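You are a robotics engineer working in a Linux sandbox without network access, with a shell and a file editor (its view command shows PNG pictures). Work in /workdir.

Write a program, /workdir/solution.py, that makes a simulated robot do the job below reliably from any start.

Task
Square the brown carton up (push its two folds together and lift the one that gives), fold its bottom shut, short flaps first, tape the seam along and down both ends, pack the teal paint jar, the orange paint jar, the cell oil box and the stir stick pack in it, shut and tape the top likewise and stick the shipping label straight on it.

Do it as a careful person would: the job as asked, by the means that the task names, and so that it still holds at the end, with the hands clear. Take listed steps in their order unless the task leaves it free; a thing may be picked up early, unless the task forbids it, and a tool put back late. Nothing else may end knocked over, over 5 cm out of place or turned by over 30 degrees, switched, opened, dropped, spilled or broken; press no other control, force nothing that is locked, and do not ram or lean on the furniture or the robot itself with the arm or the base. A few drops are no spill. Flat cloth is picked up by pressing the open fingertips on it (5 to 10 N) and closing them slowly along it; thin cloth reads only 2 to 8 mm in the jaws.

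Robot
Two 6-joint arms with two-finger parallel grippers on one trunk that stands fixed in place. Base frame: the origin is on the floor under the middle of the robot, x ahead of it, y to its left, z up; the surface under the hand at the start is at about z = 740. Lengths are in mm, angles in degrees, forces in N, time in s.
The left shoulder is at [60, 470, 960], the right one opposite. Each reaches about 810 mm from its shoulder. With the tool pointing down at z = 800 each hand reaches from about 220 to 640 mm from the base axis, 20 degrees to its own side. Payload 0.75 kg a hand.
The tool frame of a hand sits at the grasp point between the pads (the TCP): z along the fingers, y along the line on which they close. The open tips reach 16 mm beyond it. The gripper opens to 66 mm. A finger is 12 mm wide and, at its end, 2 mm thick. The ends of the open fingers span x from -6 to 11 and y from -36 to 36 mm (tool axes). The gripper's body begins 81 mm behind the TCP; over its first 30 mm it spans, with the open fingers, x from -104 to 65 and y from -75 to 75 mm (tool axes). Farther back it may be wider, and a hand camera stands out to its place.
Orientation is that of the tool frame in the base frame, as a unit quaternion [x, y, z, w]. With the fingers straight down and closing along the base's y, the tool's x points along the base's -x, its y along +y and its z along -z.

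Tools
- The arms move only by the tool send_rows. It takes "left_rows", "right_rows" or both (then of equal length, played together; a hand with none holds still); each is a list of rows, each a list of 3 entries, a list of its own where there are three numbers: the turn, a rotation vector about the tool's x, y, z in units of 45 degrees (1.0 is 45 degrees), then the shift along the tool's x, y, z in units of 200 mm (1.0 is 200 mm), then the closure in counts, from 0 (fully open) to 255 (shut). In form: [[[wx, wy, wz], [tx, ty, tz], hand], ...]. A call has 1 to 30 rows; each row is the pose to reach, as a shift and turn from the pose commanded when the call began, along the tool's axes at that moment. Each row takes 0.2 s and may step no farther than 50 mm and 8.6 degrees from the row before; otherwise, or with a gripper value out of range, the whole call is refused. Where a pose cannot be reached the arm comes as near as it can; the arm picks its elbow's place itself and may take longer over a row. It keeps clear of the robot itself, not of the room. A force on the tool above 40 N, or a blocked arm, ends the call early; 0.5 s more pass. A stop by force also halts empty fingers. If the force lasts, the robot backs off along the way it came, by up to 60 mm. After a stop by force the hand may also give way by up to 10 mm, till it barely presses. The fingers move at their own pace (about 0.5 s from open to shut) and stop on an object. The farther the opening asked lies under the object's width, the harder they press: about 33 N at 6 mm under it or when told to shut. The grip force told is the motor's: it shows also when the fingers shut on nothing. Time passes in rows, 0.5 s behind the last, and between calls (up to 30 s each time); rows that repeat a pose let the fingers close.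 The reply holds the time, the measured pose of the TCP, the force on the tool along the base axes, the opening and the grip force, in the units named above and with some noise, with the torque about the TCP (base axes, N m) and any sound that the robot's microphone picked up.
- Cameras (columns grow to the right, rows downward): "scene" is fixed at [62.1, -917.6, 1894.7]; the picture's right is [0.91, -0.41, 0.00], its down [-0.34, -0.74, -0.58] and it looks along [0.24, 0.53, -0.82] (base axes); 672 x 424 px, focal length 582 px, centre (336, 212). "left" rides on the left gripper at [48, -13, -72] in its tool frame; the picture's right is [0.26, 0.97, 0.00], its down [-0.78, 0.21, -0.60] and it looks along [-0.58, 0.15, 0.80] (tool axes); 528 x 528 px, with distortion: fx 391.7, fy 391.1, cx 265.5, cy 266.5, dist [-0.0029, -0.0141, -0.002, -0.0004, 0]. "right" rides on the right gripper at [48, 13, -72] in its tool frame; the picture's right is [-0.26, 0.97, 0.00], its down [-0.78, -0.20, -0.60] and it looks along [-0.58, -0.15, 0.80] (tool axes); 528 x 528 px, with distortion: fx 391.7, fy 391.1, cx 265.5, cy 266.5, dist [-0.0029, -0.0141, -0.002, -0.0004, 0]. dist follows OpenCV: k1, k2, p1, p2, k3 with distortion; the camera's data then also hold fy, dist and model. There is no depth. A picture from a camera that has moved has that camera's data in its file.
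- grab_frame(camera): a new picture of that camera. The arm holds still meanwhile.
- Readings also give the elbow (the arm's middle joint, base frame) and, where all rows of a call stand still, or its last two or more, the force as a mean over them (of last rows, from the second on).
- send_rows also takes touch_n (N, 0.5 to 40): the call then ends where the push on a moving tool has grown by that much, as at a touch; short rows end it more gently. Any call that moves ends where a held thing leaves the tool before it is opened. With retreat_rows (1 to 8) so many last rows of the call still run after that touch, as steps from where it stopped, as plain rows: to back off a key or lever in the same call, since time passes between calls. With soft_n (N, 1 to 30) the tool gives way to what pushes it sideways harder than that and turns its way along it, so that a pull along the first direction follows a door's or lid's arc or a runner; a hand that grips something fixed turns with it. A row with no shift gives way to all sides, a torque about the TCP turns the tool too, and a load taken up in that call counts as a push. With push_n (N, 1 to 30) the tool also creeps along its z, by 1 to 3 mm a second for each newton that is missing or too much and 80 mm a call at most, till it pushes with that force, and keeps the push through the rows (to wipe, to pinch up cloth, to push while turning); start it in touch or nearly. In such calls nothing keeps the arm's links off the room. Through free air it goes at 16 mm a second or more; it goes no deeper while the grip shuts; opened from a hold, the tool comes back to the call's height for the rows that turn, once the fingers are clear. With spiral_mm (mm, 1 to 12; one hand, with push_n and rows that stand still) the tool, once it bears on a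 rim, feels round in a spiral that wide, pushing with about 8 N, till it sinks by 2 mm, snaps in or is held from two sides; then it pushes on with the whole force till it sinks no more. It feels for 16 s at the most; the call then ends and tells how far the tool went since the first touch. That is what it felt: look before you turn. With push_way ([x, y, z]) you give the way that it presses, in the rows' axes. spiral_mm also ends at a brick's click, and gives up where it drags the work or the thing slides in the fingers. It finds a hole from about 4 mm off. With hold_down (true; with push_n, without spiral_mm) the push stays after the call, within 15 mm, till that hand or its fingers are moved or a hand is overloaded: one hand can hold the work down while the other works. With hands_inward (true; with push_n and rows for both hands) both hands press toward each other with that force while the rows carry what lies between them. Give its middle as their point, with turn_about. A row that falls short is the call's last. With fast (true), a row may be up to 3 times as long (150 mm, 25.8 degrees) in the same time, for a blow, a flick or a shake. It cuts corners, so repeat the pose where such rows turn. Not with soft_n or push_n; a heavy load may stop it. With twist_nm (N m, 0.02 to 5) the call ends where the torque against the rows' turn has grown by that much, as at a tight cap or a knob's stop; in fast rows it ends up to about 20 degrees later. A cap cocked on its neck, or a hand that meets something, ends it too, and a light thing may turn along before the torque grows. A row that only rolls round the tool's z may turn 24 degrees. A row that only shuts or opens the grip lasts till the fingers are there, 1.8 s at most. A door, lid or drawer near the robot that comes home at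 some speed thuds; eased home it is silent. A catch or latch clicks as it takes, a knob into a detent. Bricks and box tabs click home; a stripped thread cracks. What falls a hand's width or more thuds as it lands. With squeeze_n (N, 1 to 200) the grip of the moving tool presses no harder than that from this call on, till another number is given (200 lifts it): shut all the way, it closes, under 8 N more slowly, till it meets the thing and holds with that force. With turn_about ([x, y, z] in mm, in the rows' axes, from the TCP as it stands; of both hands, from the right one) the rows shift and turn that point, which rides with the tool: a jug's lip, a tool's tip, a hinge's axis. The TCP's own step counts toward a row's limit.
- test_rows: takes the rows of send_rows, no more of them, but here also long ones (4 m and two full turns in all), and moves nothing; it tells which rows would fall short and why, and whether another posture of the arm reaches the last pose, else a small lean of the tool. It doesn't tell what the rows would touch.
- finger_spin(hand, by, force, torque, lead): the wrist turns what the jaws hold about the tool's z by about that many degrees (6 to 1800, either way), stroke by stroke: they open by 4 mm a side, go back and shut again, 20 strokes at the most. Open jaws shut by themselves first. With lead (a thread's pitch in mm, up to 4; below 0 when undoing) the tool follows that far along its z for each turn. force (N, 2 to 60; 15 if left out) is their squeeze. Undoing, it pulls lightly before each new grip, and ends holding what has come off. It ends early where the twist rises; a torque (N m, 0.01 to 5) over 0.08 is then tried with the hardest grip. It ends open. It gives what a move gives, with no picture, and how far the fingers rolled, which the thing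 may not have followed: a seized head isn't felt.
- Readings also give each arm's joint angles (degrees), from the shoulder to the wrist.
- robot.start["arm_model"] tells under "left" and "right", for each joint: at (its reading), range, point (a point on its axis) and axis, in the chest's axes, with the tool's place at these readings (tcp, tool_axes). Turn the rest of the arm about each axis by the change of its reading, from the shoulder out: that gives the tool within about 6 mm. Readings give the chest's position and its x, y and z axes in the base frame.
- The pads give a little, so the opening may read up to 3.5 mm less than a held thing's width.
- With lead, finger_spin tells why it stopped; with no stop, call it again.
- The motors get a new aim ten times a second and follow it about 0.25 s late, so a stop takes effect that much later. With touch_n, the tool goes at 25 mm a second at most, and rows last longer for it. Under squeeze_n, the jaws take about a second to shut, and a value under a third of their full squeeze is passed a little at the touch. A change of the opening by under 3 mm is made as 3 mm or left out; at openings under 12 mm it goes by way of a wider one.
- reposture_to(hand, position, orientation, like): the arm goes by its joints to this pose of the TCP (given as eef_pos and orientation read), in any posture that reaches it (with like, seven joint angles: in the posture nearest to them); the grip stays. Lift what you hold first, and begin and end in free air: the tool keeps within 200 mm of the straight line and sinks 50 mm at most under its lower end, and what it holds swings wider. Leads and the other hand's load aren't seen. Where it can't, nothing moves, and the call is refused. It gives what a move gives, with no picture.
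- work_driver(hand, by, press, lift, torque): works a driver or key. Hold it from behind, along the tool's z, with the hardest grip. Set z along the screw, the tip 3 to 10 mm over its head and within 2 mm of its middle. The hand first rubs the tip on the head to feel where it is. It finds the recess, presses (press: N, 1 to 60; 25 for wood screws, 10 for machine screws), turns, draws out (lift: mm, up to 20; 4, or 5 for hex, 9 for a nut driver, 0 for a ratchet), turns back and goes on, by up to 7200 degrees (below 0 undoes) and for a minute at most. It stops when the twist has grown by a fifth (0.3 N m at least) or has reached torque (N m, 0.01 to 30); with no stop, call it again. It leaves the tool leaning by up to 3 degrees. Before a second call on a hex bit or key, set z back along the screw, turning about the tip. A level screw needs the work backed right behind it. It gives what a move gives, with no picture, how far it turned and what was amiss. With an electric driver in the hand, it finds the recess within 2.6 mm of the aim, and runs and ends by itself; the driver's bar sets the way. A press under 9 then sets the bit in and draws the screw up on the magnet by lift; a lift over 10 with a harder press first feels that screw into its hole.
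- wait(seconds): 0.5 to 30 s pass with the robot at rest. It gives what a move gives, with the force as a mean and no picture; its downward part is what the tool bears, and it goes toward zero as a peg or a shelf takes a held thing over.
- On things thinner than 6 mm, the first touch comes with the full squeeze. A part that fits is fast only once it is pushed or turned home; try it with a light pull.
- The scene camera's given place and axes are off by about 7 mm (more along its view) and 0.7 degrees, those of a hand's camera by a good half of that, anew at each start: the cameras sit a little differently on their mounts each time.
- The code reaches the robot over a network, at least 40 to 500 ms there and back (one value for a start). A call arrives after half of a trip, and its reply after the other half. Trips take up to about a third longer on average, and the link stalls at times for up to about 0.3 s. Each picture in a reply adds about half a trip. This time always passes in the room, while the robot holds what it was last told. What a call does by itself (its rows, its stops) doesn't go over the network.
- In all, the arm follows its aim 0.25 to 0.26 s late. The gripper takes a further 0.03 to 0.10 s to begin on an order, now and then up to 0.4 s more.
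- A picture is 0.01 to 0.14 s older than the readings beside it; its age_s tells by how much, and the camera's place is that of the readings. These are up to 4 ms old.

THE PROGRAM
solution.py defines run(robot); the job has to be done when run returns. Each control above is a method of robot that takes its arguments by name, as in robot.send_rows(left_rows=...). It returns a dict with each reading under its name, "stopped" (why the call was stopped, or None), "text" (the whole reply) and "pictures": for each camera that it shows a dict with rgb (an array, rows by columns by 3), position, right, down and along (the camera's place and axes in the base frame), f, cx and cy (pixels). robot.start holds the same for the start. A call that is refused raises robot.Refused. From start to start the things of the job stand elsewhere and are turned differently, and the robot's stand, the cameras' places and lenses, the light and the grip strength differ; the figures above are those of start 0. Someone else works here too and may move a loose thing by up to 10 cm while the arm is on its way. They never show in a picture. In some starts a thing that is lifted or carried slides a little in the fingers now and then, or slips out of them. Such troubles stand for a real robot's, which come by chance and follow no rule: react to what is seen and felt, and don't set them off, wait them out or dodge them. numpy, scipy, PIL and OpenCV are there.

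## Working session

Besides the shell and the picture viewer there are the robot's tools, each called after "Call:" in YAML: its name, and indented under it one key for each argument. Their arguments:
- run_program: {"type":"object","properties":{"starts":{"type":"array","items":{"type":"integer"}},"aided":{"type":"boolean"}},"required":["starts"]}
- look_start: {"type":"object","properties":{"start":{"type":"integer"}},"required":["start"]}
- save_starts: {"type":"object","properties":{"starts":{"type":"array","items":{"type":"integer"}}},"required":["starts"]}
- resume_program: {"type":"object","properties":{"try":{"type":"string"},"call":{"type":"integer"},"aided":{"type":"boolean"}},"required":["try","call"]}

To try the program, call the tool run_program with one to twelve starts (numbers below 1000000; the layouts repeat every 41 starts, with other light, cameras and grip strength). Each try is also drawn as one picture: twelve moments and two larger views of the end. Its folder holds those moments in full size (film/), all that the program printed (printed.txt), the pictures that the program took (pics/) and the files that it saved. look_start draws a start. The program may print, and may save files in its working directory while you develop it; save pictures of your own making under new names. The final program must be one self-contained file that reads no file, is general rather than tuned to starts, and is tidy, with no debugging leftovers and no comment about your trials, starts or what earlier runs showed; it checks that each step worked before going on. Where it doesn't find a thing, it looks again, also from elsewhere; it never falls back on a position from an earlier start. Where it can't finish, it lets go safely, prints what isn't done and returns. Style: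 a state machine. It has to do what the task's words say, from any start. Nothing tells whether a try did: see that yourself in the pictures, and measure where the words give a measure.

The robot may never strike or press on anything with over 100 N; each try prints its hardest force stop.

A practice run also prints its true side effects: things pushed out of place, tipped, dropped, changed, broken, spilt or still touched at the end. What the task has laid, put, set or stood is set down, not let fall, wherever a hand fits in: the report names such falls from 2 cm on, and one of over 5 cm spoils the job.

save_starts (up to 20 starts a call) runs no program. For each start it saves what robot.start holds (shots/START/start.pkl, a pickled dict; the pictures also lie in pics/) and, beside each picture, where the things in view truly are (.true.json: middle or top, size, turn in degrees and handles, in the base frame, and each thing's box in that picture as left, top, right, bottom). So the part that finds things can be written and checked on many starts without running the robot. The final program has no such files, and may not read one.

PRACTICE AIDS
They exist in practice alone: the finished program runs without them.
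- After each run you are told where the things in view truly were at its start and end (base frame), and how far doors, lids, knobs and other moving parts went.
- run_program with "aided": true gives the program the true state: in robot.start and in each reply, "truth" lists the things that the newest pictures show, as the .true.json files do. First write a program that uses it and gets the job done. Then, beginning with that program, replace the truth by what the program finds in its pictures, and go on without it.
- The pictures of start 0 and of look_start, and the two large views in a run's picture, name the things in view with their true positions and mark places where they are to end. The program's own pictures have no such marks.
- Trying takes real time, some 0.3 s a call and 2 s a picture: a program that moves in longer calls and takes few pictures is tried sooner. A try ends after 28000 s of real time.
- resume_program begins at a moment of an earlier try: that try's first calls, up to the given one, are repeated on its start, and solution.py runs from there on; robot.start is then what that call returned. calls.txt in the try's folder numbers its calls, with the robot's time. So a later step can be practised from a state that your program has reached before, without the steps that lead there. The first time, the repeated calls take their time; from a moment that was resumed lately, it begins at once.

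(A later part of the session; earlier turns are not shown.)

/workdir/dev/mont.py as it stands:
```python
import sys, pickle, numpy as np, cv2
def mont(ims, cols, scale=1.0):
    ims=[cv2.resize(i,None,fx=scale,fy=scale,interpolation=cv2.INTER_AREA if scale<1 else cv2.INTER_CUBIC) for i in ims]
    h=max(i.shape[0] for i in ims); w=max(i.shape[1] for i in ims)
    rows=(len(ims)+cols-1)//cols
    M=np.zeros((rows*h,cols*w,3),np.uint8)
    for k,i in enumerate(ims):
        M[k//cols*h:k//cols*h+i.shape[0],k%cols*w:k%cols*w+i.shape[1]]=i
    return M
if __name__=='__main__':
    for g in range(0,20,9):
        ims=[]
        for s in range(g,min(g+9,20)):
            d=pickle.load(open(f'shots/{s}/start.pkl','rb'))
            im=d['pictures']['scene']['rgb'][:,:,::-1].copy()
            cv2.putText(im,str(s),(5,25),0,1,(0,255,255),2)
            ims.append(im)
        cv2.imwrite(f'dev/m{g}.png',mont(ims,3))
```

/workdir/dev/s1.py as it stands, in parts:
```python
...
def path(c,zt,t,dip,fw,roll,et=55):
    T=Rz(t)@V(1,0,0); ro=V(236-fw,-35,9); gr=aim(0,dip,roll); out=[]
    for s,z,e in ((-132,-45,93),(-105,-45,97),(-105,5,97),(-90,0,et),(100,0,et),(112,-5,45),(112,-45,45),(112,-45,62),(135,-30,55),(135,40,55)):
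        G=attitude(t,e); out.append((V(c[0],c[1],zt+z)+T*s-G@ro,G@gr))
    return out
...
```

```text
truly, at the end (base frame, mm): brown carton middle [401.0, -217.0, 792.0], turned -38.0 degrees; shipping label middle [377.0, -254.0, 845.0], turned 50.0 degrees; brown carton back top flap middle [333.0, -311.0, 843.0], turned to 90.5 degrees (shut 90.0, open 0.0); brown carton right top flap middle [409.0, -322.0, 835.0], turned to 96.5 degrees (shut 90.0, open 0.0); brown carton front top flap middle [377.0, -247.0, 843.0], turned to 90.4 degrees (shut 90.0, open 0.0); brown carton back wall middle [310.0, -341.0, 792.0], turned to 91.6 degrees (shut 90.0, open 0.0); brown carton right wall middle [440.0, -344.0, 792.0], turned to 88.4 degrees (shut 90.0, open 0.0); brown carton left top flap middle [301.0, -236.0, 837.0], turned to 93.2 degrees (shut 90.0, open 0.0); red tape gun middle [451.0, -645.0, 777.0], turned 19.0 degrees; brown carton left wall middle [271.0, -214.0, 792.0], turned to 88.4 degrees (shut 90.0, open 0.0); tape gun board middle [452.0, -657.0, 744.0], turned -74.0 degrees
truly, parts that move: brown carton back wall turns from 90 (shut) to 0 (open) degrees: 178 at the start, 45 to 178 on the way, 91.6 at the end; brown carton back bottom flap turns from 90 (shut) to 0 (open) degrees: 0 at the start, -18.4 to 90.6 on the way, 89.9 at the end; brown carton right wall turns from 90 (shut) to 0 (open) degrees: 2 at the start, 2 to 135 on the way, 88.4 at the end; brown carton back top flap turns from 90 (shut) to 0 (open) degrees: 0 at the start, -1.3 to 90.6 on the way, 90.5 at the end; brown carton left wall turns from 90 (shut) to 0 (open) degrees: 2 at the start, 2 to 135 on the way, 88.4 at the end; brown carton front bottom flap turns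 from 90 (shut) to 0 (open) degrees: 0 at the start, -2.1 to 90.5 on the way, 89.9 at the end; brown carton right bottom flap turns from 90 (shut) to 0 (open) degrees: -0 at the start, -0 to 168.5 on the way, 89.7 at the end; brown carton left bottom flap turns from 90 (shut) to 0 (open) degrees: 0 at the start, 0 to 158.6 on the way, 89.7 at the end

start 387: the program ran to its end; ended at 1823 s after 1043 calls; force stops 0; side effects: none; picture: runs/159_start387/film.png
truly, at the start (base frame, mm): brown carton middle [467.0, -206.0, 742.0], turned -98.0 degrees; teal paint jar middle [495.0, 137.0, 769.0], turned -99.0 degrees; brown carton inside top [423.0, -199.0, 818.0], turned -98.0 degrees; orange paint jar middle [479.0, 38.0, 769.0], turned -99.0 degrees; cell oil box middle [399.0, 168.0, 766.0], turned -99.0 degrees; stir stick pack middle [382.0, 66.0, 761.0], turned -99.0 degrees; shipping label middle [593.0, 88.0, 815.0], turned -91.0 degrees; order board middle [433.0, 96.0, 744.0], turned -99.0 degrees; brown carton left bottom flap middle [387.0, -163.0, 748.0], turned to 0.0 degrees (shut 90.0, open 0.0); brown carton front bottom flap middle [379.0, -193.0, 742.0], turned to 0.0 degrees (shut 90.0, open 0.0); brown carton left wall middle [471.0, -176.0, 748.0], turned to 2.0 degrees (shut 90.0, open 0.0); brown carton back bottom flap middle [357.0, -341.0, 751.0], turned to 0.0 degrees (shut 90.0, open 0.0); brown carton back wall middle [445.0, -354.0, 751.0], turned to 178.0 degrees (shut 90.0, open 0.0); brown carton left top flap middle [556.0, -188.0, 748.0], turned to 0.0 degrees (shut 90.0, open 0.0); brown carton front top flap middle [555.0, -218.0, 742.0], turned to 0.0 degrees (shut 90.0, open 0.0); brown carton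 back top flap middle [533.0, -367.0, 751.0], turned to 0.0 degrees (shut 90.0, open 0.0)
truly, at the end (base frame, mm): brown carton middle [460.0, -110.0, 792.0], turned -40.0 degrees; shipping label middle [433.0, -142.0, 845.0], turned -129.0 degrees; brown carton back top flap middle [384.0, -198.0, 843.0], turned to 90.3 degrees (shut 90.0, open 0.0); brown carton back wall middle [360.0, -227.0, 792.0], turned to 89.4 degrees (shut 90.0, open 0.0); red tape gun middle [515.0, -609.0, 777.0], turned -16.0 degrees; tape gun board middle [503.0, -618.0, 744.0], turned -109.0 degrees; brown carton front top flap middle [435.0, -140.0, 843.0], turned to 90.4 degrees (shut 90.0, open 0.0)
truly, parts that move: brown carton left bottom flap turns from 90 (shut) to 0 (open) degrees: 0 at the start, 0 to 158 on the way, 89.7 at the end; brown carton front bottom flap turns from 90 (shut) to 0 (open) degrees: 0 at the start, -2.3 to 90.8 on the way, 90 at the end; brown carton left wall turns from 90 (shut) to 0 (open) degrees: 2 at the start, 2 to 135 on the way, 90.6 at the end; brown carton back bottom flap turns from 90 (shut) to 0 (open) degrees: 0 at the start, -15.5 to 90.8 on the way, 90 at the end; brown carton back wall turns from 90 (shut) to 0 (open) degrees: 178 at the start, 45 to 178 on the way, 89.4 at the end; brown carton left top flap turns from 90 (shut) to 0 (open) degrees: 0 at the start, 0 to 161.1 on the way, 91.4 at the end; brown carton front top flap turns from 90 (shut) to 0 (open) degrees: 0 at the start, -2 to 90.5 on the way, 90.4 at the end; brown carton back top flap turns from 90 (shut) to 0 (open) degrees: 0 at the start, -0.9 to 90.4 on the way, 90.3 at the end
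fold bottom short flaps: a short flap does not go in far enough

start 388: the program ran to its end; ended at 1610 s after 944 calls; force stops 0; side effects: none; picture: runs/159_start388/film.png
truly, at the start (base frame, mm): brown carton middle [397.0, -222.0, 742.0], turned -57.0 degrees; teal paint jar middle [314.0, 132.0, 769.0], turned -2.0 degrees; brown carton inside top [359.0, -246.0, 818.0], turned -57.0 degrees; orange paint jar middle [414.0, 129.0, 769.0], turned -2.0 degrees; cell oil box middle [297.0, 33.0, 766.0], turned -2.0 degrees; stir stick pack middle [399.0, 30.0, 761.0], turned -2.0 degrees; shipping label middle [569.0, 5.0, 815.0], turned -77.0 degrees; brown carton left bottom flap middle [309.0, -243.0, 748.0], turned to 0.0 degrees (shut 90.0, open 0.0); brown carton left wall middle [380.0, -197.0, 748.0], turned to 2.0 degrees (shut 90.0, open 0.0); brown carton front bottom flap middle [322.0, -270.0, 742.0], turned to 0.0 degrees (shut 90.0, open 0.0); brown carton back bottom flap middle [405.0, -396.0, 751.0], turned to 0.0 degrees (shut 90.0, open 0.0); brown carton back wall middle [479.0, -347.0, 751.0], turned to 178.0 degrees (shut 90.0, open 0.0); brown carton left top flap middle [451.0, -150.0, 748.0], turned to 0.0 degrees (shut 90.0, open 0.0); brown carton front top flap middle [471.0, -173.0, 742.0], turned to 0.0 degrees (shut 90.0, open 0.0); brown carton right bottom flap middle [424.0, -419.0, 744.0], turned to -0.0 degrees (shut 90.0, open 0.0); brown carton right wall middle [495.0, -373.0, 744.0], turned to 2.0 degrees (shut 90.0, open 0.0)
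truly, at the end (base frame, mm): brown carton middle [405.0, -108.0, 792.0], turned -38.0 degrees; shipping label middle [378.0, -141.0, 845.0], turned -128.0 degrees; red tape gun middle [443.0, -587.0, 777.0], turned 26.0 degrees; brown carton right top flap middle [413.0, -213.0, 838.0], turned to 91.3 degrees (shut 90.0, open 0.0); brown carton back top flap middle [337.0, -202.0, 843.0], turned to 90.3 degrees (shut 90.0, open 0.0); tape gun board middle [445.0, -600.0, 744.0], turned -66.0 degrees; brown carton back wall middle [314.0, -232.0, 792.0], turned to 91.5 degrees (shut 90.0, open 0.0); brown carton right wall middle [444.0, -236.0, 792.0], turned to 88.5 degrees (shut 90.0, open 0.0); brown carton front top flap middle [382.0, -138.0, 843.0], turned to 90.3 degrees (shut 90.0, open 0.0); brown carton left top flap middle [306.0, -127.0, 839.0], turned to 90.9 degrees (shut 90.0, open 0.0)
truly, parts that move: brown carton left bottom flap turns from 90 (shut) to 0 (open) degrees: 0 at the start, 0 to 164.4 on the way, 89.7 at the end; brown carton left wall turns from 90 (shut) to 0 (open) degrees: 2 at the start, 2 to 135 on the way, 88.5 at the end; brown carton front bottom flap turns from 90 (shut) to 0 (open) degrees: 0 at the start, -2.3 to 90.4 on the way, 90 at the end; brown carton back bottom flap turns from 90 (shut) to 0 (open) degrees: 0 at the start, -18.8 to 90.5 on the way, 90 at the end; brown carton back wall turns from 90 (shut) to 0 (open) degrees: 178 at the start, 45 to 178 on the way, 91.5 at the end; brown carton left top flap turns from 90 (shut) to 0 (open) degrees: 0 at the start, 0 to 160.1 on the way, 90.9 at the end; brown carton front top flap turns from 90 (shut) to 0 (open) degrees: 0 at the start, -1.3 to 90.4 on the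 way, 90.3 at the end; brown carton right bottom flap turns from 90 (shut) to 0 (open) degrees: -0 at the start, -0 to 168.8 on the way, 89.7 at the end

start 390: the program ran to its end; ended at 1751 s after 958 calls; force stops 0; side effects: none; picture: runs/159_start390/film.png
truly, at the start (base frame, mm): brown carton middle [341.0, -152.0, 742.0], turned -71.0 degrees; teal paint jar middle [418.0, 189.0, 769.0], turned -106.0 degrees; brown carton inside top [299.0, -167.0, 818.0], turned -71.0 degrees; orange paint jar middle [391.0, 93.0, 769.0], turned -106.0 degrees; cell oil box middle [326.0, 231.0, 766.0], turned -106.0 degrees; stir stick pack middle [298.0, 132.0, 761.0], turned -106.0 degrees; shipping label middle [565.0, 13.0, 815.0], turned -122.0 degrees; order board middle [352.0, 156.0, 744.0], turned -106.0 degrees; brown carton left wall middle [332.0, -124.0, 748.0], turned to 2.0 degrees (shut 90.0, open 0.0); brown carton left bottom flap middle [251.0, -152.0, 748.0], turned to 0.0 degrees (shut 90.0, open 0.0); brown carton front bottom flap middle [257.0, -181.0, 742.0], turned to 0.0 degrees (shut 90.0, open 0.0); brown carton left top flap middle [412.0, -96.0, 748.0], turned to 0.0 degrees (shut 90.0, open 0.0); brown carton front top flap middle [425.0, -124.0, 742.0], turned to 0.0 degrees (shut 90.0, open 0.0); brown carton back wall middle [390.0, -294.0, 751.0], turned to 178.0 degrees (shut 90.0, open 0.0); brown carton back bottom flap middle [306.0, -323.0, 751.0], turned to 0.0 degrees (shut 90.0, open 0.0); brown carton back top flap middle [474.0, -265.0, 751.0], turned to 0.0 degrees (shut 90.0, open 0.0)
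truly, at the end (base frame, mm): brown carton middle [410.0, -108.0, 792.0], turned -42.0 degrees; shipping label middle [382.0, -141.0, 845.0], turned -132.0 degrees; brown carton right top flap middle [411.0, -213.0, 837.0], turned to 92.8 degrees (shut 90.0, open 0.0); brown carton back top flap middle [337.0, -197.0, 843.0], turned to 90.3 degrees (shut 90.0, open 0.0); red tape gun middle [455.0, -604.0, 777.0], turned -14.0 degrees; brown carton right wall middle [440.0, -238.0, 792.0], turned to 88.2 degrees (shut 90.0, open 0.0); brown carton back wall middle [311.0, -225.0, 792.0], turned to 91.8 degrees (shut 90.0, open 0.0); tape gun board middle [447.0, -612.0, 744.0], turned -107.0 degrees; brown carton front top flap middle [385.0, -136.0, 843.0], turned to 90.4 degrees (shut 90.0, open 0.0)
truly, parts that move: brown carton left wall turns from 90 (shut) to 0 (open) degrees: 2 at the start, 2 to 135 on the way, 88.2 at the end; brown carton left bottom flap turns from 90 (shut) to 0 (open) degrees: 0 at the start, 0 to 160.9 on the way, 89.7 at the end; brown carton front bottom flap turns from 90 (shut) to 0 (open) degrees: 0 at the start, -2.1 to 90.4 on the way, 90 at the end; brown carton left top flap turns from 90 (shut) to 0 (open) degrees: 0 at the start, 0 to 159.6 on the way, 91.7 at the end; brown carton front top flap turns from 90 (shut) to 0 (open) degrees: 0 at the start, -1.4 to 90.5 on the way, 90.4 at the end; brown carton back wall turns from 90 (shut) to 0 (open) degrees: 178 at the start, 45 to 178 on the way, 91.8 at the end; brown carton back bottom flap turns from 90 (shut) to 0 (open) degrees: 0 at the start, -18 to 90.5 on the way, 90 at the end; brown carton back top flap turns from 90 (shut) to 0 (open) degrees: 0 at the start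, -1.7 to 90.4 on the way, 90.3 at the end
pack orange jar: the orange paint jar seems to have moved

start 391: the program ran to its end; ended at 1906 s after 977 calls; force stops 0; side effects: none; picture: runs/159_start391/film.png
truly, at the start (base frame, mm): brown carton middle [407.0, -249.0, 742.0], turned -62.0 degrees; teal paint jar middle [340.0, 240.0, 769.0], turned -17.0 degrees; brown carton inside top [368.0, -270.0, 818.0], turned -62.0 degrees; orange paint jar middle [436.0, 211.0, 769.0], turned -17.0 degrees; cell oil box middle [297.0, 149.0, 766.0], turned -17.0 degrees; stir stick pack middle [396.0, 119.0, 761.0], turned -17.0 degrees; shipping label middle [575.0, 5.0, 815.0], turned -74.0 degrees; brown carton back wall middle [478.0, -382.0, 751.0], turned to 178.0 degrees (shut 90.0, open 0.0); brown carton back top flap middle [556.0, -340.0, 751.0], turned to 0.0 degrees (shut 90.0, open 0.0); brown carton back bottom flap middle [399.0, -423.0, 751.0], turned to 0.0 degrees (shut 90.0, open 0.0); order board middle [373.0, 173.0, 744.0], turned -17.0 degrees; brown carton left wall middle [393.0, -223.0, 748.0], turned to 2.0 degrees (shut 90.0, open 0.0); brown carton front top flap middle [486.0, -207.0, 742.0], turned to 0.0 degrees (shut 90.0, open 0.0); brown carton front bottom flap middle [329.0, -291.0, 742.0], turned to 0.0 degrees (shut 90.0, open 0.0); brown carton left top flap middle [468.0, -183.0, 748.0], turned to 0.0 degrees (shut 90.0, open 0.0); brown carton left bottom flap middle [318.0, -262.0, 748.0], turned to 0.0 degrees (shut 90.0, open 0.0)
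truly, at the end (base frame, mm): brown carton middle [402.0, -163.0, 792.0], turned -36.0 degrees; shipping label middle [377.0, -197.0, 845.0], turned -125.0 degrees; brown carton back top flap middle [335.0, -257.0, 843.0], turned to 90.6 degrees (shut 90.0, open 0.0); red tape gun middle [455.0, -616.0, 777.0], turned -1.0 degrees; brown carton front top flap middle [380.0, -194.0, 843.0], turned to 90.6 degrees (shut 90.0, open 0.0); brown carton left top flap middle [302.0, -185.0, 836.0], turned to 95.2 degrees (shut 90.0, open 0.0); tape gun board middle [450.0, -625.0, 744.0], turned -94.0 degrees
truly, parts that move: brown carton back wall turns from 90 (shut) to 0 (open) degrees: 178 at the start, 45 to 178 on the way, 90.3 at the end; brown carton back top flap turns from 90 (shut) to 0 (open) degrees: 0 at the start, -0.9 to 90.7 on the way, 90.6 at the end; brown carton back bottom flap turns from 90 (shut) to 0 (open) degrees: 0 at the start, -20.8 to 90.7 on the way, 90 at the end; brown carton left wall turns from 90 (shut) to 0 (open) degrees: 2 at the start, 2 to 135 on the way, 89.7 at the end; brown carton front top flap turns from 90 (shut) to 0 (open) degrees: 0 at the start, -1.3 to 90.7 on the way, 90.6 at the end; brown carton front bottom flap turns from 90 (shut) to 0 (open) degrees: 0 at the start, -2.1 to 90.7 on the way, 90 at the end; brown carton left top flap turns from 90 (shut) to 0 (open) degrees: 0 at the start, 0 to 156.6 on the way, 95.2 at the end; brown carton left bottom flap turns from 90 (shut) to 0 (open) degrees: 0 at the start, 0 to 160.5 on the way, 89.7 at the end
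fold bottom short flaps: a short flap does not go in far enough

start 392: the program ran to its end; ended at 1648 s after 964 calls; force stops 0; side effects: none; picture: runs/159_start392/film.png
truly, at the start (base frame, mm): teal paint jar middle [435.0, 69.0, 769.0], turned -177.0 degrees; brown carton inside top [355.0, -217.0, 818.0], turned -90.0 degrees; orange paint jar middle [335.0, 64.0, 769.0], turned -177.0 degrees; cell oil box middle [444.0, 170.0, 766.0], turned -177.0 degrees; stir stick pack middle [342.0, 164.0, 761.0], turned -177.0 degrees; shipping label middle [554.0, 3.0, 815.0], turned -90.0 degrees; order board middle [382.0, 121.0, 744.0], turned -177.0 degrees; brown carton left wall middle [400.0, -187.0, 748.0], turned to 2.0 degrees (shut 90.0, open 0.0); brown carton back wall middle [400.0, -367.0, 751.0], turned to 178.0 degrees (shut 90.0, open 0.0); brown carton left bottom flap middle [315.0, -187.0, 748.0], turned to 0.0 degrees (shut 90.0, open 0.0); brown carton front bottom flap middle [311.0, -217.0, 742.0], turned to 0.0 degrees (shut 90.0, open 0.0); brown carton back bottom flap middle [311.0, -367.0, 751.0], turned to 0.0 degrees (shut 90.0, open 0.0); brown carton left top flap middle [485.0, -187.0, 748.0], turned to 0.0 degrees (shut 90.0, open 0.0); brown carton front top flap middle [489.0, -217.0, 742.0], turned to 0.0 degrees (shut 90.0, open 0.0); brown carton back top flap middle [489.0, -367.0, 751.0], turned to 0.0 degrees (shut 90.0, open 0.0); brown carton right wall middle [400.0, -397.0, 744.0], turned to 2.0 degrees (shut 90.0, open 0.0)
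truly, at the end (base frame, mm): brown carton middle [403.0, -102.0, 792.0], turned -37.0 degrees; shipping label middle [380.0, -135.0, 845.0], turned -125.0 degrees; brown carton right top flap middle [413.0, -207.0, 838.0], turned to 92.5 degrees (shut 90.0, open 0.0); brown carton back top flap middle [338.0, -197.0, 843.0], turned to 90.3 degrees (shut 90.0, open 0.0); red tape gun middle [446.0, -617.0, 777.0], turned 3.0 degrees; brown carton back wall middle [315.0, -228.0, 792.0], turned to 92.0 degrees (shut 90.0, open 0.0); brown carton right wall middle [444.0, -229.0, 792.0], turned to 88.0 degrees (shut 90.0, open 0.0); tape gun board middle [440.0, -627.0, 744.0], turned -90.0 degrees; brown carton front top flap middle [380.0, -133.0, 843.0], turned to 90.3 degrees (shut 90.0, open 0.0)
truly, parts that move: brown carton left wall turns from 90 (shut) to 0 (open) degrees: 2 at the start, 2 to 135 on the way, 88 at the end; brown carton back wall turns from 90 (shut) to 0 (open) degrees: 178 at the start, 45 to 178 on the way, 92 at the end; brown carton left bottom flap turns from 90 (shut) to 0 (open) degrees: 0 at the start, 0 to 162.1 on the way, 89.7 at the end; brown carton front bottom flap turns from 90 (shut) to 0 (open) degrees: 0 at the start, -2.1 to 90.4 on the way, 90 at the end; brown carton back bottom flap turns from 90 (shut) to 0 (open) degrees: 0 at the start, -17.4 to 90.4 on the way, 90 at the end; brown carton left top flap turns from 90 (shut) to 0 (open) degrees: 0 at the start, 0 to 158.8 on the way, 90.3 at the end; brown carton front top flap turns from 90 (shut) to 0 (open) degrees: 0 at the start, -1.6 to 90.4 on the way, 90.3 at the end; brown carton back top flap turns from 90 (shut) to 0 (open) degrees: 0 at the start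, -1.2 to 90.4 on the way, 90.3 at the end

start 393: the program ran to its end; ended at 1736 s after 961 calls; force stops 0; side effects: none; picture: runs/159_start393/film.png
truly, at the start (base frame, mm): brown carton middle [377.0, -308.0, 742.0], turned -54.0 degrees; teal paint jar middle [311.0, 23.0, 769.0], turned 81.0 degrees; brown carton inside top [341.0, -335.0, 818.0], turned -54.0 degrees; orange paint jar middle [327.0, 121.0, 769.0], turned 81.0 degrees; cell oil box middle [407.0, -8.0, 766.0], turned 81.0 degrees; stir stick pack middle [424.0, 94.0, 761.0], turned 81.0 degrees; shipping label middle [552.0, -142.0, 815.0], turned -98.0 degrees; brown carton left wall middle [359.0, -284.0, 748.0], turned to 2.0 degrees (shut 90.0, open 0.0); brown carton left bottom flap middle [291.0, -334.0, 748.0], turned to 0.0 degrees (shut 90.0, open 0.0); brown carton left top flap middle [428.0, -234.0, 748.0], turned to 0.0 degrees (shut 90.0, open 0.0); brown carton front bottom flap middle [305.0, -361.0, 742.0], turned to 0.0 degrees (shut 90.0, open 0.0); brown carton front top flap middle [449.0, -256.0, 742.0], turned to 0.0 degrees (shut 90.0, open 0.0); order board middle [373.0, 63.0, 744.0], turned 81.0 degrees; brown carton back wall middle [465.0, -429.0, 751.0], turned to 178.0 degrees (shut 90.0, open 0.0); brown carton back bottom flap middle [394.0, -482.0, 751.0], turned to 0.0 degrees (shut 90.0, open 0.0); brown carton back top flap middle [537.0, -377.0, 751.0], turned to 0.0 degrees (shut 90.0, open 0.0)
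truly, at the end (base frame, mm): brown carton middle [401.0, -214.0, 792.0], turned -38.0 degrees; shipping label middle [376.0, -251.0, 845.0], turned 52.0 degrees; brown carton back top flap middle [335.0, -308.0, 843.0], turned to 90.4 degrees (shut 90.0, open 0.0); brown carton right top flap middle [410.0, -319.0, 837.0], turned to 93.6 degrees (shut 90.0, open 0.0); brown carton front top flap middle [378.0, -244.0, 843.0], turned to 90.4 degrees (shut 90.0, open 0.0); brown carton back wall middle [311.0, -339.0, 792.0], turned to 91.9 degrees (shut 90.0, open 0.0); brown carton right wall middle [441.0, -342.0, 792.0], turned to 88.1 degrees (shut 90.0, open 0.0); brown carton left top flap middle [302.0, -234.0, 837.0], turned to 92.6 degrees (shut 90.0, open 0.0); brown carton left wall middle [271.0, -211.0, 792.0], turned to 88.1 degrees (shut 90.0, open 0.0)
truly, parts that move: brown carton left wall turns from 90 (shut) to 0 (open) degrees: 2 at the start, 2 to 135 on the way, 88.1 at the end; brown carton left bottom flap turns from 90 (shut) to 0 (open) degrees: 0 at the start, 0 to 160.4 on the way, 89.7 at the end; brown carton left top flap turns from 90 (shut) to 0 (open) degrees: 0 at the start, 0 to 160.2 on the way, 92.6 at the end; brown carton front bottom flap turns from 90 (shut) to 0 (open) degrees: 0 at the start, -2 to 90.4 on the way, 90 at the end; brown carton front top flap turns from 90 (shut) to 0 (open) degrees: 0 at the start, -1.4 to 90.6 on the way, 90.4 at the end; brown carton back wall turns from 90 (shut) to 0 (open) degrees: 178 at the start, 45 to 178 on the way, 91.9 at the end; brown carton back bottom flap turns from 90 (shut) to 0 (open) degrees: 0 at the start, -17 to 90.5 on the way, 90 at the end; brown carton back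 top flap turns from 90 (shut) to 0 (open) degrees: 0 at the start, -1.2 to 90.5 on the way, 90.4 at the end

start 396: the program ran to its end; ended at 2123 s after 1024 calls; force stops 0; side effects: none; picture: runs/159_start396/film.png
truly, at the start (base frame, mm): brown carton middle [358.0, -359.0, 742.0], turned -77.0 degrees; teal paint jar middle [431.0, 28.0, 769.0], turned -88.0 degrees; brown carton inside top [315.0, -368.0, 818.0], turned -77.0 degrees; orange paint jar middle [435.0, -72.0, 769.0], turned -88.0 degrees; cell oil box middle [331.0, 39.0, 766.0], turned -88.0 degrees; stir stick pack middle [335.0, -64.0, 761.0], turned -88.0 degrees; shipping label middle [553.0, -119.0, 815.0], turned -98.0 degrees; order board middle [378.0, -24.0, 744.0], turned -88.0 degrees; brown carton back wall middle [391.0, -505.0, 751.0], turned to 178.0 degrees (shut 90.0, open 0.0); brown carton back top flap middle [478.0, -486.0, 751.0], turned to 0.0 degrees (shut 90.0, open 0.0); brown carton left wall middle [352.0, -329.0, 748.0], turned to 2.0 degrees (shut 90.0, open 0.0); brown carton front top flap middle [445.0, -339.0, 742.0], turned to 0.0 degrees (shut 90.0, open 0.0); brown carton back bottom flap middle [304.0, -524.0, 751.0], turned to 0.0 degrees (shut 90.0, open 0.0); brown carton left top flap middle [435.0, -311.0, 748.0], turned to 0.0 degrees (shut 90.0, open 0.0); brown carton front bottom flap middle [272.0, -378.0, 742.0], turned to 0.0 degrees (shut 90.0, open 0.0); brown carton left bottom flap middle [269.0, -348.0, 748.0], turned to 0.0 degrees (shut 90.0, open 0.0)
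truly, at the end (base frame, mm): brown carton middle [404.0, -214.0, 792.0], turned -35.0 degrees; shipping label middle [380.0, -248.0, 845.0], turned -125.0 degrees; brown carton back top flap middle [340.0, -311.0, 843.0], turned to 90.5 degrees (shut 90.0, open 0.0); brown carton back wall middle [318.0, -342.0, 792.0], turned to 91.6 degrees (shut 90.0, open 0.0); brown carton front top flap middle [382.0, -245.0, 843.0], turned to 90.5 degrees (shut 90.0, open 0.0); brown carton right wall middle [448.0, -340.0, 792.0], turned to 88.4 degrees (shut 90.0, open 0.0); brown carton left top flap middle [305.0, -237.0, 836.0], turned to 94.5 degrees (shut 90.0, open 0.0); brown carton left wall middle [274.0, -216.0, 792.0], turned to 88.4 degrees (shut 90.0, open 0.0); red tape gun middle [438.0, -741.0, 777.0], turned 9.0 degrees
truly, parts that move: brown carton back wall turns from 90 (shut) to 0 (open) degrees: 178 at the start, 45 to 178 on the way, 91.6 at the end; brown carton back top flap turns from 90 (shut) to 0 (open) degrees: 0 at the start, -1.1 to 90.5 on the way, 90.5 at the end; brown carton left wall turns from 90 (shut) to 0 (open) degrees: 2 at the start, 2 to 135 on the way, 88.4 at the end; brown carton front top flap turns from 90 (shut) to 0 (open) degrees: 0 at the start, -1.3 to 90.7 on the way, 90.5 at the end; brown carton back bottom flap turns from 90 (shut) to 0 (open) degrees: 0 at the start, -18.4 to 90.6 on the way, 90 at the end; brown carton left top flap turns from 90 (shut) to 0 (open) degrees: 0 at the start, 0 to 160 on the way, 94.5 at the end; brown carton front bottom flap turns from 90 (shut) to 0 (open) degrees: 0 at the start, -2.4 to 90.5 on the way, 90 at the end; brown carton left bottom flap turns from 90 (shut) to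 0 (open) degrees: 0 at the start, 0 to 161 on the way, 89.7 at the end

start 436: the program ran to its end; ended at 1786 s after 1033 calls; force stops 0; side effects: none; picture: runs/159_start436/film.png
truly, at the start (base frame, mm): brown carton middle [363.0, -252.0, 742.0], turned -96.0 degrees; teal paint jar middle [430.0, 126.0, 769.0], turned -98.0 degrees; brown carton inside top [319.0, -248.0, 818.0], turned -96.0 degrees; orange paint jar middle [416.0, 27.0, 769.0], turned -98.0 degrees; cell oil box middle [333.0, 155.0, 766.0], turned -98.0 degrees; stir stick pack middle [319.0, 53.0, 761.0], turned -98.0 degrees; shipping label middle [542.0, 1.0, 815.0], turned -89.0 degrees; order board middle [369.0, 84.0, 744.0], turned -98.0 degrees; brown carton left wall middle [366.0, -222.0, 748.0], turned to 2.0 degrees (shut 90.0, open 0.0); brown carton left top flap middle [451.0, -231.0, 748.0], turned to 0.0 degrees (shut 90.0, open 0.0); brown carton front top flap middle [452.0, -261.0, 742.0], turned to 0.0 degrees (shut 90.0, open 0.0); brown carton left bottom flap middle [282.0, -214.0, 748.0], turned to 0.0 degrees (shut 90.0, open 0.0); brown carton front bottom flap middle [275.0, -243.0, 742.0], turned to 0.0 degrees (shut 90.0, open 0.0); brown carton back wall middle [348.0, -401.0, 751.0], turned to 178.0 degrees (shut 90.0, open 0.0); brown carton back top flap middle [437.0, -410.0, 751.0], turned to 0.0 degrees (shut 90.0, open 0.0); brown carton right wall middle [345.0, -431.0, 744.0], turned to 2.0 degrees (shut 90.0, open 0.0)
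truly, at the end (base frame, mm): brown carton middle [413.0, -116.0, 792.0], turned -38.0 degrees; shipping label middle [386.0, -148.0, 845.0], turned -127.0 degrees; brown carton right top flap middle [420.0, -220.0, 838.0], turned to 91.9 degrees (shut 90.0, open 0.0); brown carton back top flap middle [343.0, -208.0, 843.0], turned to 90.4 degrees (shut 90.0, open 0.0); red tape gun middle [457.0, -609.0, 777.0], turned -7.0 degrees; brown carton right wall middle [450.0, -243.0, 792.0], turned to 89.1 degrees (shut 90.0, open 0.0); brown carton back wall middle [320.0, -238.0, 792.0], turned to 90.9 degrees (shut 90.0, open 0.0); tape gun board middle [449.0, -620.0, 744.0], turned -100.0 degrees; brown carton front top flap middle [389.0, -146.0, 843.0], turned to 90.4 degrees (shut 90.0, open 0.0); brown carton left top flap middle [312.0, -134.0, 838.0], turned to 92.4 degrees (shut 90.0, open 0.0)
truly, parts that move: brown carton left wall turns from 90 (shut) to 0 (open) degrees: 2 at the start, 2 to 135 on the way, 89.1 at the end; brown carton left top flap turns from 90 (shut) to 0 (open) degrees: 0 at the start, 0 to 160.6 on the way, 92.4 at the end; brown carton front top flap turns from 90 (shut) to 0 (open) degrees: 0 at the start, -1.5 to 90.5 on the way, 90.4 at the end; brown carton left bottom flap turns from 90 (shut) to 0 (open) degrees: 0 at the start, 0 to 165.2 on the way, 89.7 at the end; brown carton front bottom flap turns from 90 (shut) to 0 (open) degrees: 0 at the start, -2 to 90.6 on the way, 90 at the end; brown carton back wall turns from 90 (shut) to 0 (open) degrees: 178 at the start, 45 to 178 on the way, 90.9 at the end; brown carton back top flap turns from 90 (shut) to 0 (open) degrees: 0 at the start, -0.7 to 90.5 on the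 way, 90.4 at the end; brown carton right wall turns from 90 (shut) to 0 (open) degrees: 2 at the start, 2 to 135 on the way, 89.1 at the end
pack stir sticks: the stir stick pack seems to have moved
```

```bash
cd /workdir; cmp solution.py dev/final_159.py && echo same; wc -l solution.py; ls -d runs/159_start*; ls runs/159_start379; ls runs/159_start379/film; grep -n "open(\|imread\|np.load\|pickle\|truth\|imwrite\|\.save" solution.py; sed -n 1,60p solution.py
```

```text
same
2614 solution.py
runs/159_start379
runs/159_start380
runs/159_start385
runs/159_start386
runs/159_start387
runs/159_start388
runs/159_start390
runs/159_start391
runs/159_start392
runs/159_start393
runs/159_start396
runs/159_start436
calls.txt
film
film.png
pics
printed.txt
solution.py
00_0s.png
01_210s.png
02_511s.png
03_765s.png
04_907s.png
05_1066s.png
06_1267s.png
07_1324s.png
08_1474s.png
09_1529s.png
10_1603s.png
11_1638s.png
"""Erect, fill, tape and label a carton with two soft arms.

Lengths are in mm, angles in degrees, forces in N, all in the base frame.
"""
from collections import Counter, namedtuple
from contextlib import suppress
from copy import copy
from functools import lru_cache, partial
from itertools import product

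import cv2
import numpy as np
from scipy import ndimage, sparse
from scipy.spatial.transform import Rotation

TABLE = 740.0


class Trouble(Exception):
    """A step did not work out."""


def require(ok, otherwise):
    if not ok:
        raise Trouble(otherwise)


# ---------------------------------------------------------------- geometry

def vec(*values):
    return np.array(values, float)


UP = vec(0, 0, 1)
MIDDLE = vec(400, -200, TABLE)      # of the work on the table
norm = np.linalg.norm


def unit(v):
    return np.asarray(v, float) / norm(v)


def sin(angle):
    return np.sin(np.radians(angle))


def cos(angle):
    return np.cos(np.radians(angle))


def wrap(angle, period=360):
    return (angle + period / 2) % period - period / 2


def heading(angle):
    return vec(cos(angle), sin(angle), 0)


def azimuth(v):
    return np.degrees(np.arctan2(v[1], v[0]))
```

```bash
cd /workdir; cat dev/pm.py; cat /tmp/ib.py; cat runs/159_start379/printed.txt | tail -40
```

```text
#!/usr/bin/env python3
# usage: pm.py out cols scale files...
import sys; sys.path.insert(0,'/workdir/dev')
from mont import *
import os
out,cols,sc=sys.argv[1],int(sys.argv[2]),float(sys.argv[3])
ims=[]
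for f in sys.argv[4:]:
    im=cv2.imread(f); cv2.putText(im,os.path.basename(f)[:-4],(4,18),0,0.6,(0,255,255),2); ims.append(im)
cv2.imwrite(out,mont(ims,cols,sc))
import glob,json,re,sys,numpy as np,cv2,os
def inbox(d):
    out=[]
    for f in sorted(glob.glob(d+'/pics/*_right.json'),key=lambda f:int(os.path.basename(f).split('_')[0])):
        j=json.load(open(f)); p=np.array(j['position']); a=np.array(j['along'])
        if 1085<p[2]<1110 and .2<a[0]<.5 and j['down'][0]>.8 and -330<p[1]<-120: out.append((f[:-5]+'.png',p.round(),np.array(j['right']).round(2)))
    return out
ims=[]
for d in sorted(glob.glob('runs/158_*')):
    L=inbox(d); print(d,[(os.path.basename(f)[:3],int(p[0]),int(p[1]),float(r[0])) for f,p,r in L])
    if len(L)>2:
        a,b=[cv2.resize(cv2.imread(L[k][0])[:400],None,fx=.55,fy=.55,interpolation=cv2.INTER_AREA) for k in (-3,-2)]
        im=np.vstack([a,b]); cv2.putText(im,d[-3:],(3,15),0,.6,(0,255,255),2); ims.append(im)
cv2.imwrite('/tmp/a.png',np.vstack([np.hstack(ims[:6]),np.hstack(ims[6:12])]))
```

View /workdir/runs/159_start379/film.png

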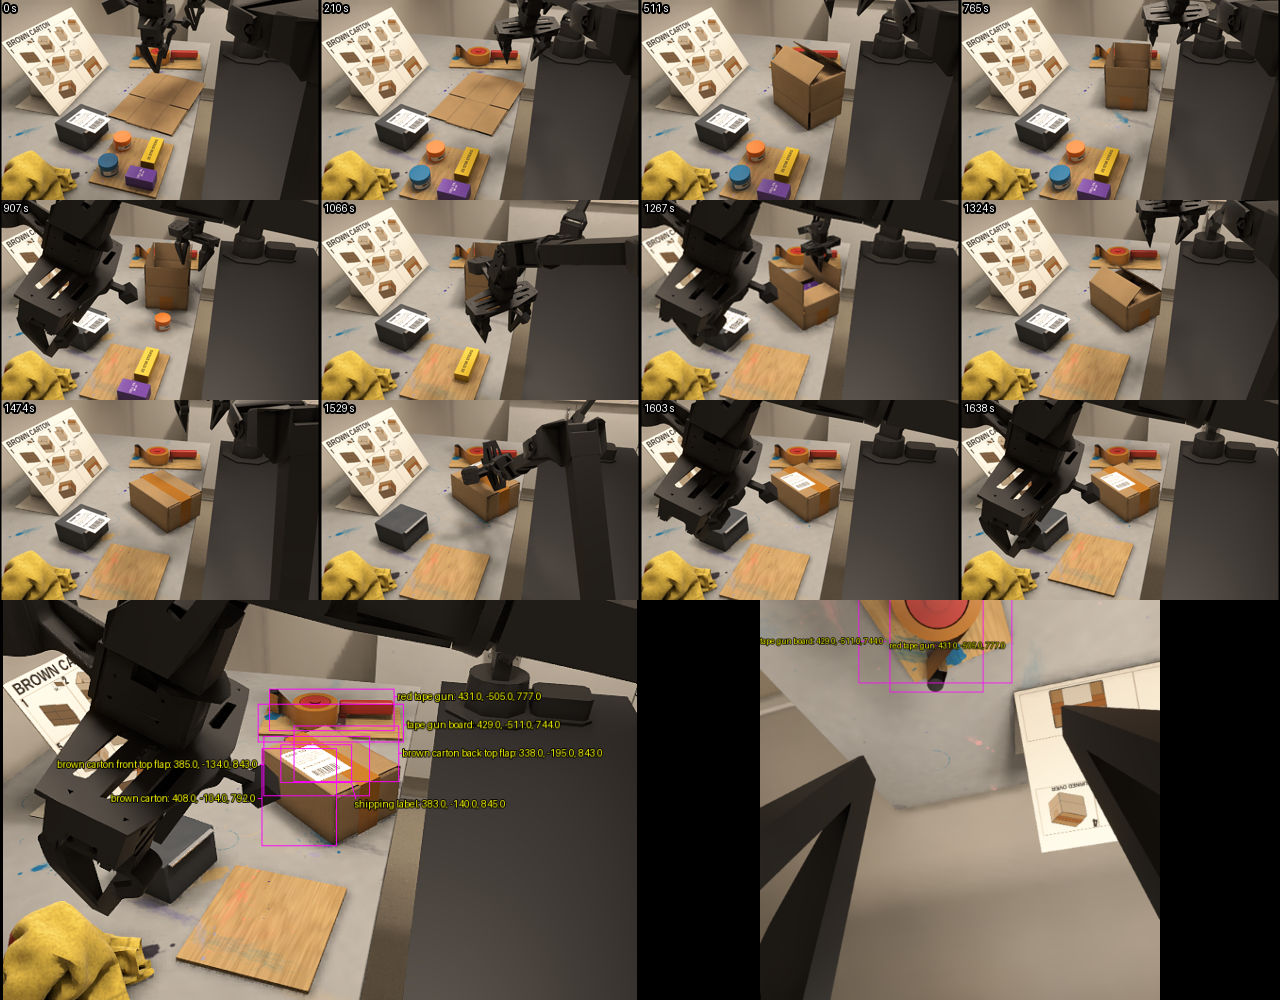

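```bash
cd /workdir; python - <<'E'
import glob,cv2,numpy as np
ims=[]
for d in sorted(glob.glob('runs/159_start*')):
    im=cv2.imread(d+'/film.png'); print(d,im.shape, cv2.imread(sorted(glob.glob(d+'/film/*'))[-1]).shape)
E
for d in runs/159_start*; do cmp $d/solution.py solution.py; echo "== $d"; cat $d/printed.txt; done
```

```text
runs/159_start379 (1000, 1280, 3) (400, 640, 3)
runs/159_start380 (1000, 1280, 3) (400, 640, 3)
runs/159_start385 (1000, 1280, 3) (400, 640, 3)
runs/159_start386 (1000, 1280, 3) (400, 640, 3)
runs/159_start387 (1000, 1280, 3) (400, 640, 3)
runs/159_start388 (1000, 1280, 3) (400, 640, 3)
runs/159_start390 (1000, 1280, 3) (400, 640, 3)
runs/159_start391 (1000, 1280, 3) (400, 640, 3)
runs/159_start392 (1000, 1280, 3) (400, 640, 3)
runs/159_start393 (1000, 1280, 3) (400, 640, 3)
runs/159_start396 (1000, 1280, 3) (400, 640, 3)
runs/159_start436 (1000, 1280, 3) (400, 640, 3)
== runs/159_start379
== runs/159_start380
== runs/159_start385
== runs/159_start386
== runs/159_start387
fold bottom short flaps: a short flap does not go in far enough
== runs/159_start388
== runs/159_start390
pack orange jar: the orange paint jar seems to have moved
== runs/159_start391
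fold bottom short flaps: a short flap does not go in far enough
== runs/159_start392
== runs/159_start393
== runs/159_start396
== runs/159_start436
pack stir sticks: the stir stick pack seems to have moved
```

```bash
cd /workdir; python - <<'E'
import glob,cv2,numpy as np,os
ims=[];sc=[]
for d in sorted(glob.glob('runs/159_start*')):
    im=cv2.imread(sorted(glob.glob(d+'/film/*'))[-1])[40:340,140:560].copy()
    cv2.putText(im,d[-3:],(4,20),0,.7,(0,255,255),2); ims.append(im)
    f=sorted(glob.glob(d+'/pics/*_scene.png'),key=lambda f:int(os.path.basename(f).split('_')[0]))[-1]
    s=cv2.imread(f); print(f,s.shape)
    s=cv2.resize(s[60:300,170:490],None,fx=1.4,fy=1.4,interpolation=cv2.INTER_CUBIC)
    cv2.putText(s,d[-3:],(4,20),0,.7,(0,255,255),2); sc.append(s)
cv2.imwrite('/tmp/end159.png',np.vstack([np.hstack(ims[i:i+4]) for i in (0,4,8)]))
cv2.imwrite('/tmp/sc159.png',np.vstack([np.hstack(sc[i:i+4]) for i in (0,4,8)]))
E
sed 's/158_/159_/; s#/tmp/a.png#/tmp/in159.png#' /tmp/ib.py > /tmp/ib159.py; python /tmp/ib159.py >/dev/null
```

```text
runs/159_start379/pics/988_scene.png (424, 672, 3)
runs/159_start380/pics/958_scene.png (424, 672, 3)
runs/159_start385/pics/992_scene.png (424, 672, 3)
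runs/159_start386/pics/1045_scene.png (424, 672, 3)
runs/159_start387/pics/1082_scene.png (424, 672, 3)
runs/159_start388/pics/982_scene.png (424, 672, 3)
runs/159_start390/pics/995_scene.png (424, 672, 3)
runs/159_start391/pics/1014_scene.png (424, 672, 3)
runs/159_start392/pics/1002_scene.png (424, 672, 3)
runs/159_start393/pics/999_scene.png (424, 672, 3)
runs/159_start396/pics/1061_scene.png (424, 672, 3)
runs/159_start436/pics/1071_scene.png (424, 672, 3)
```

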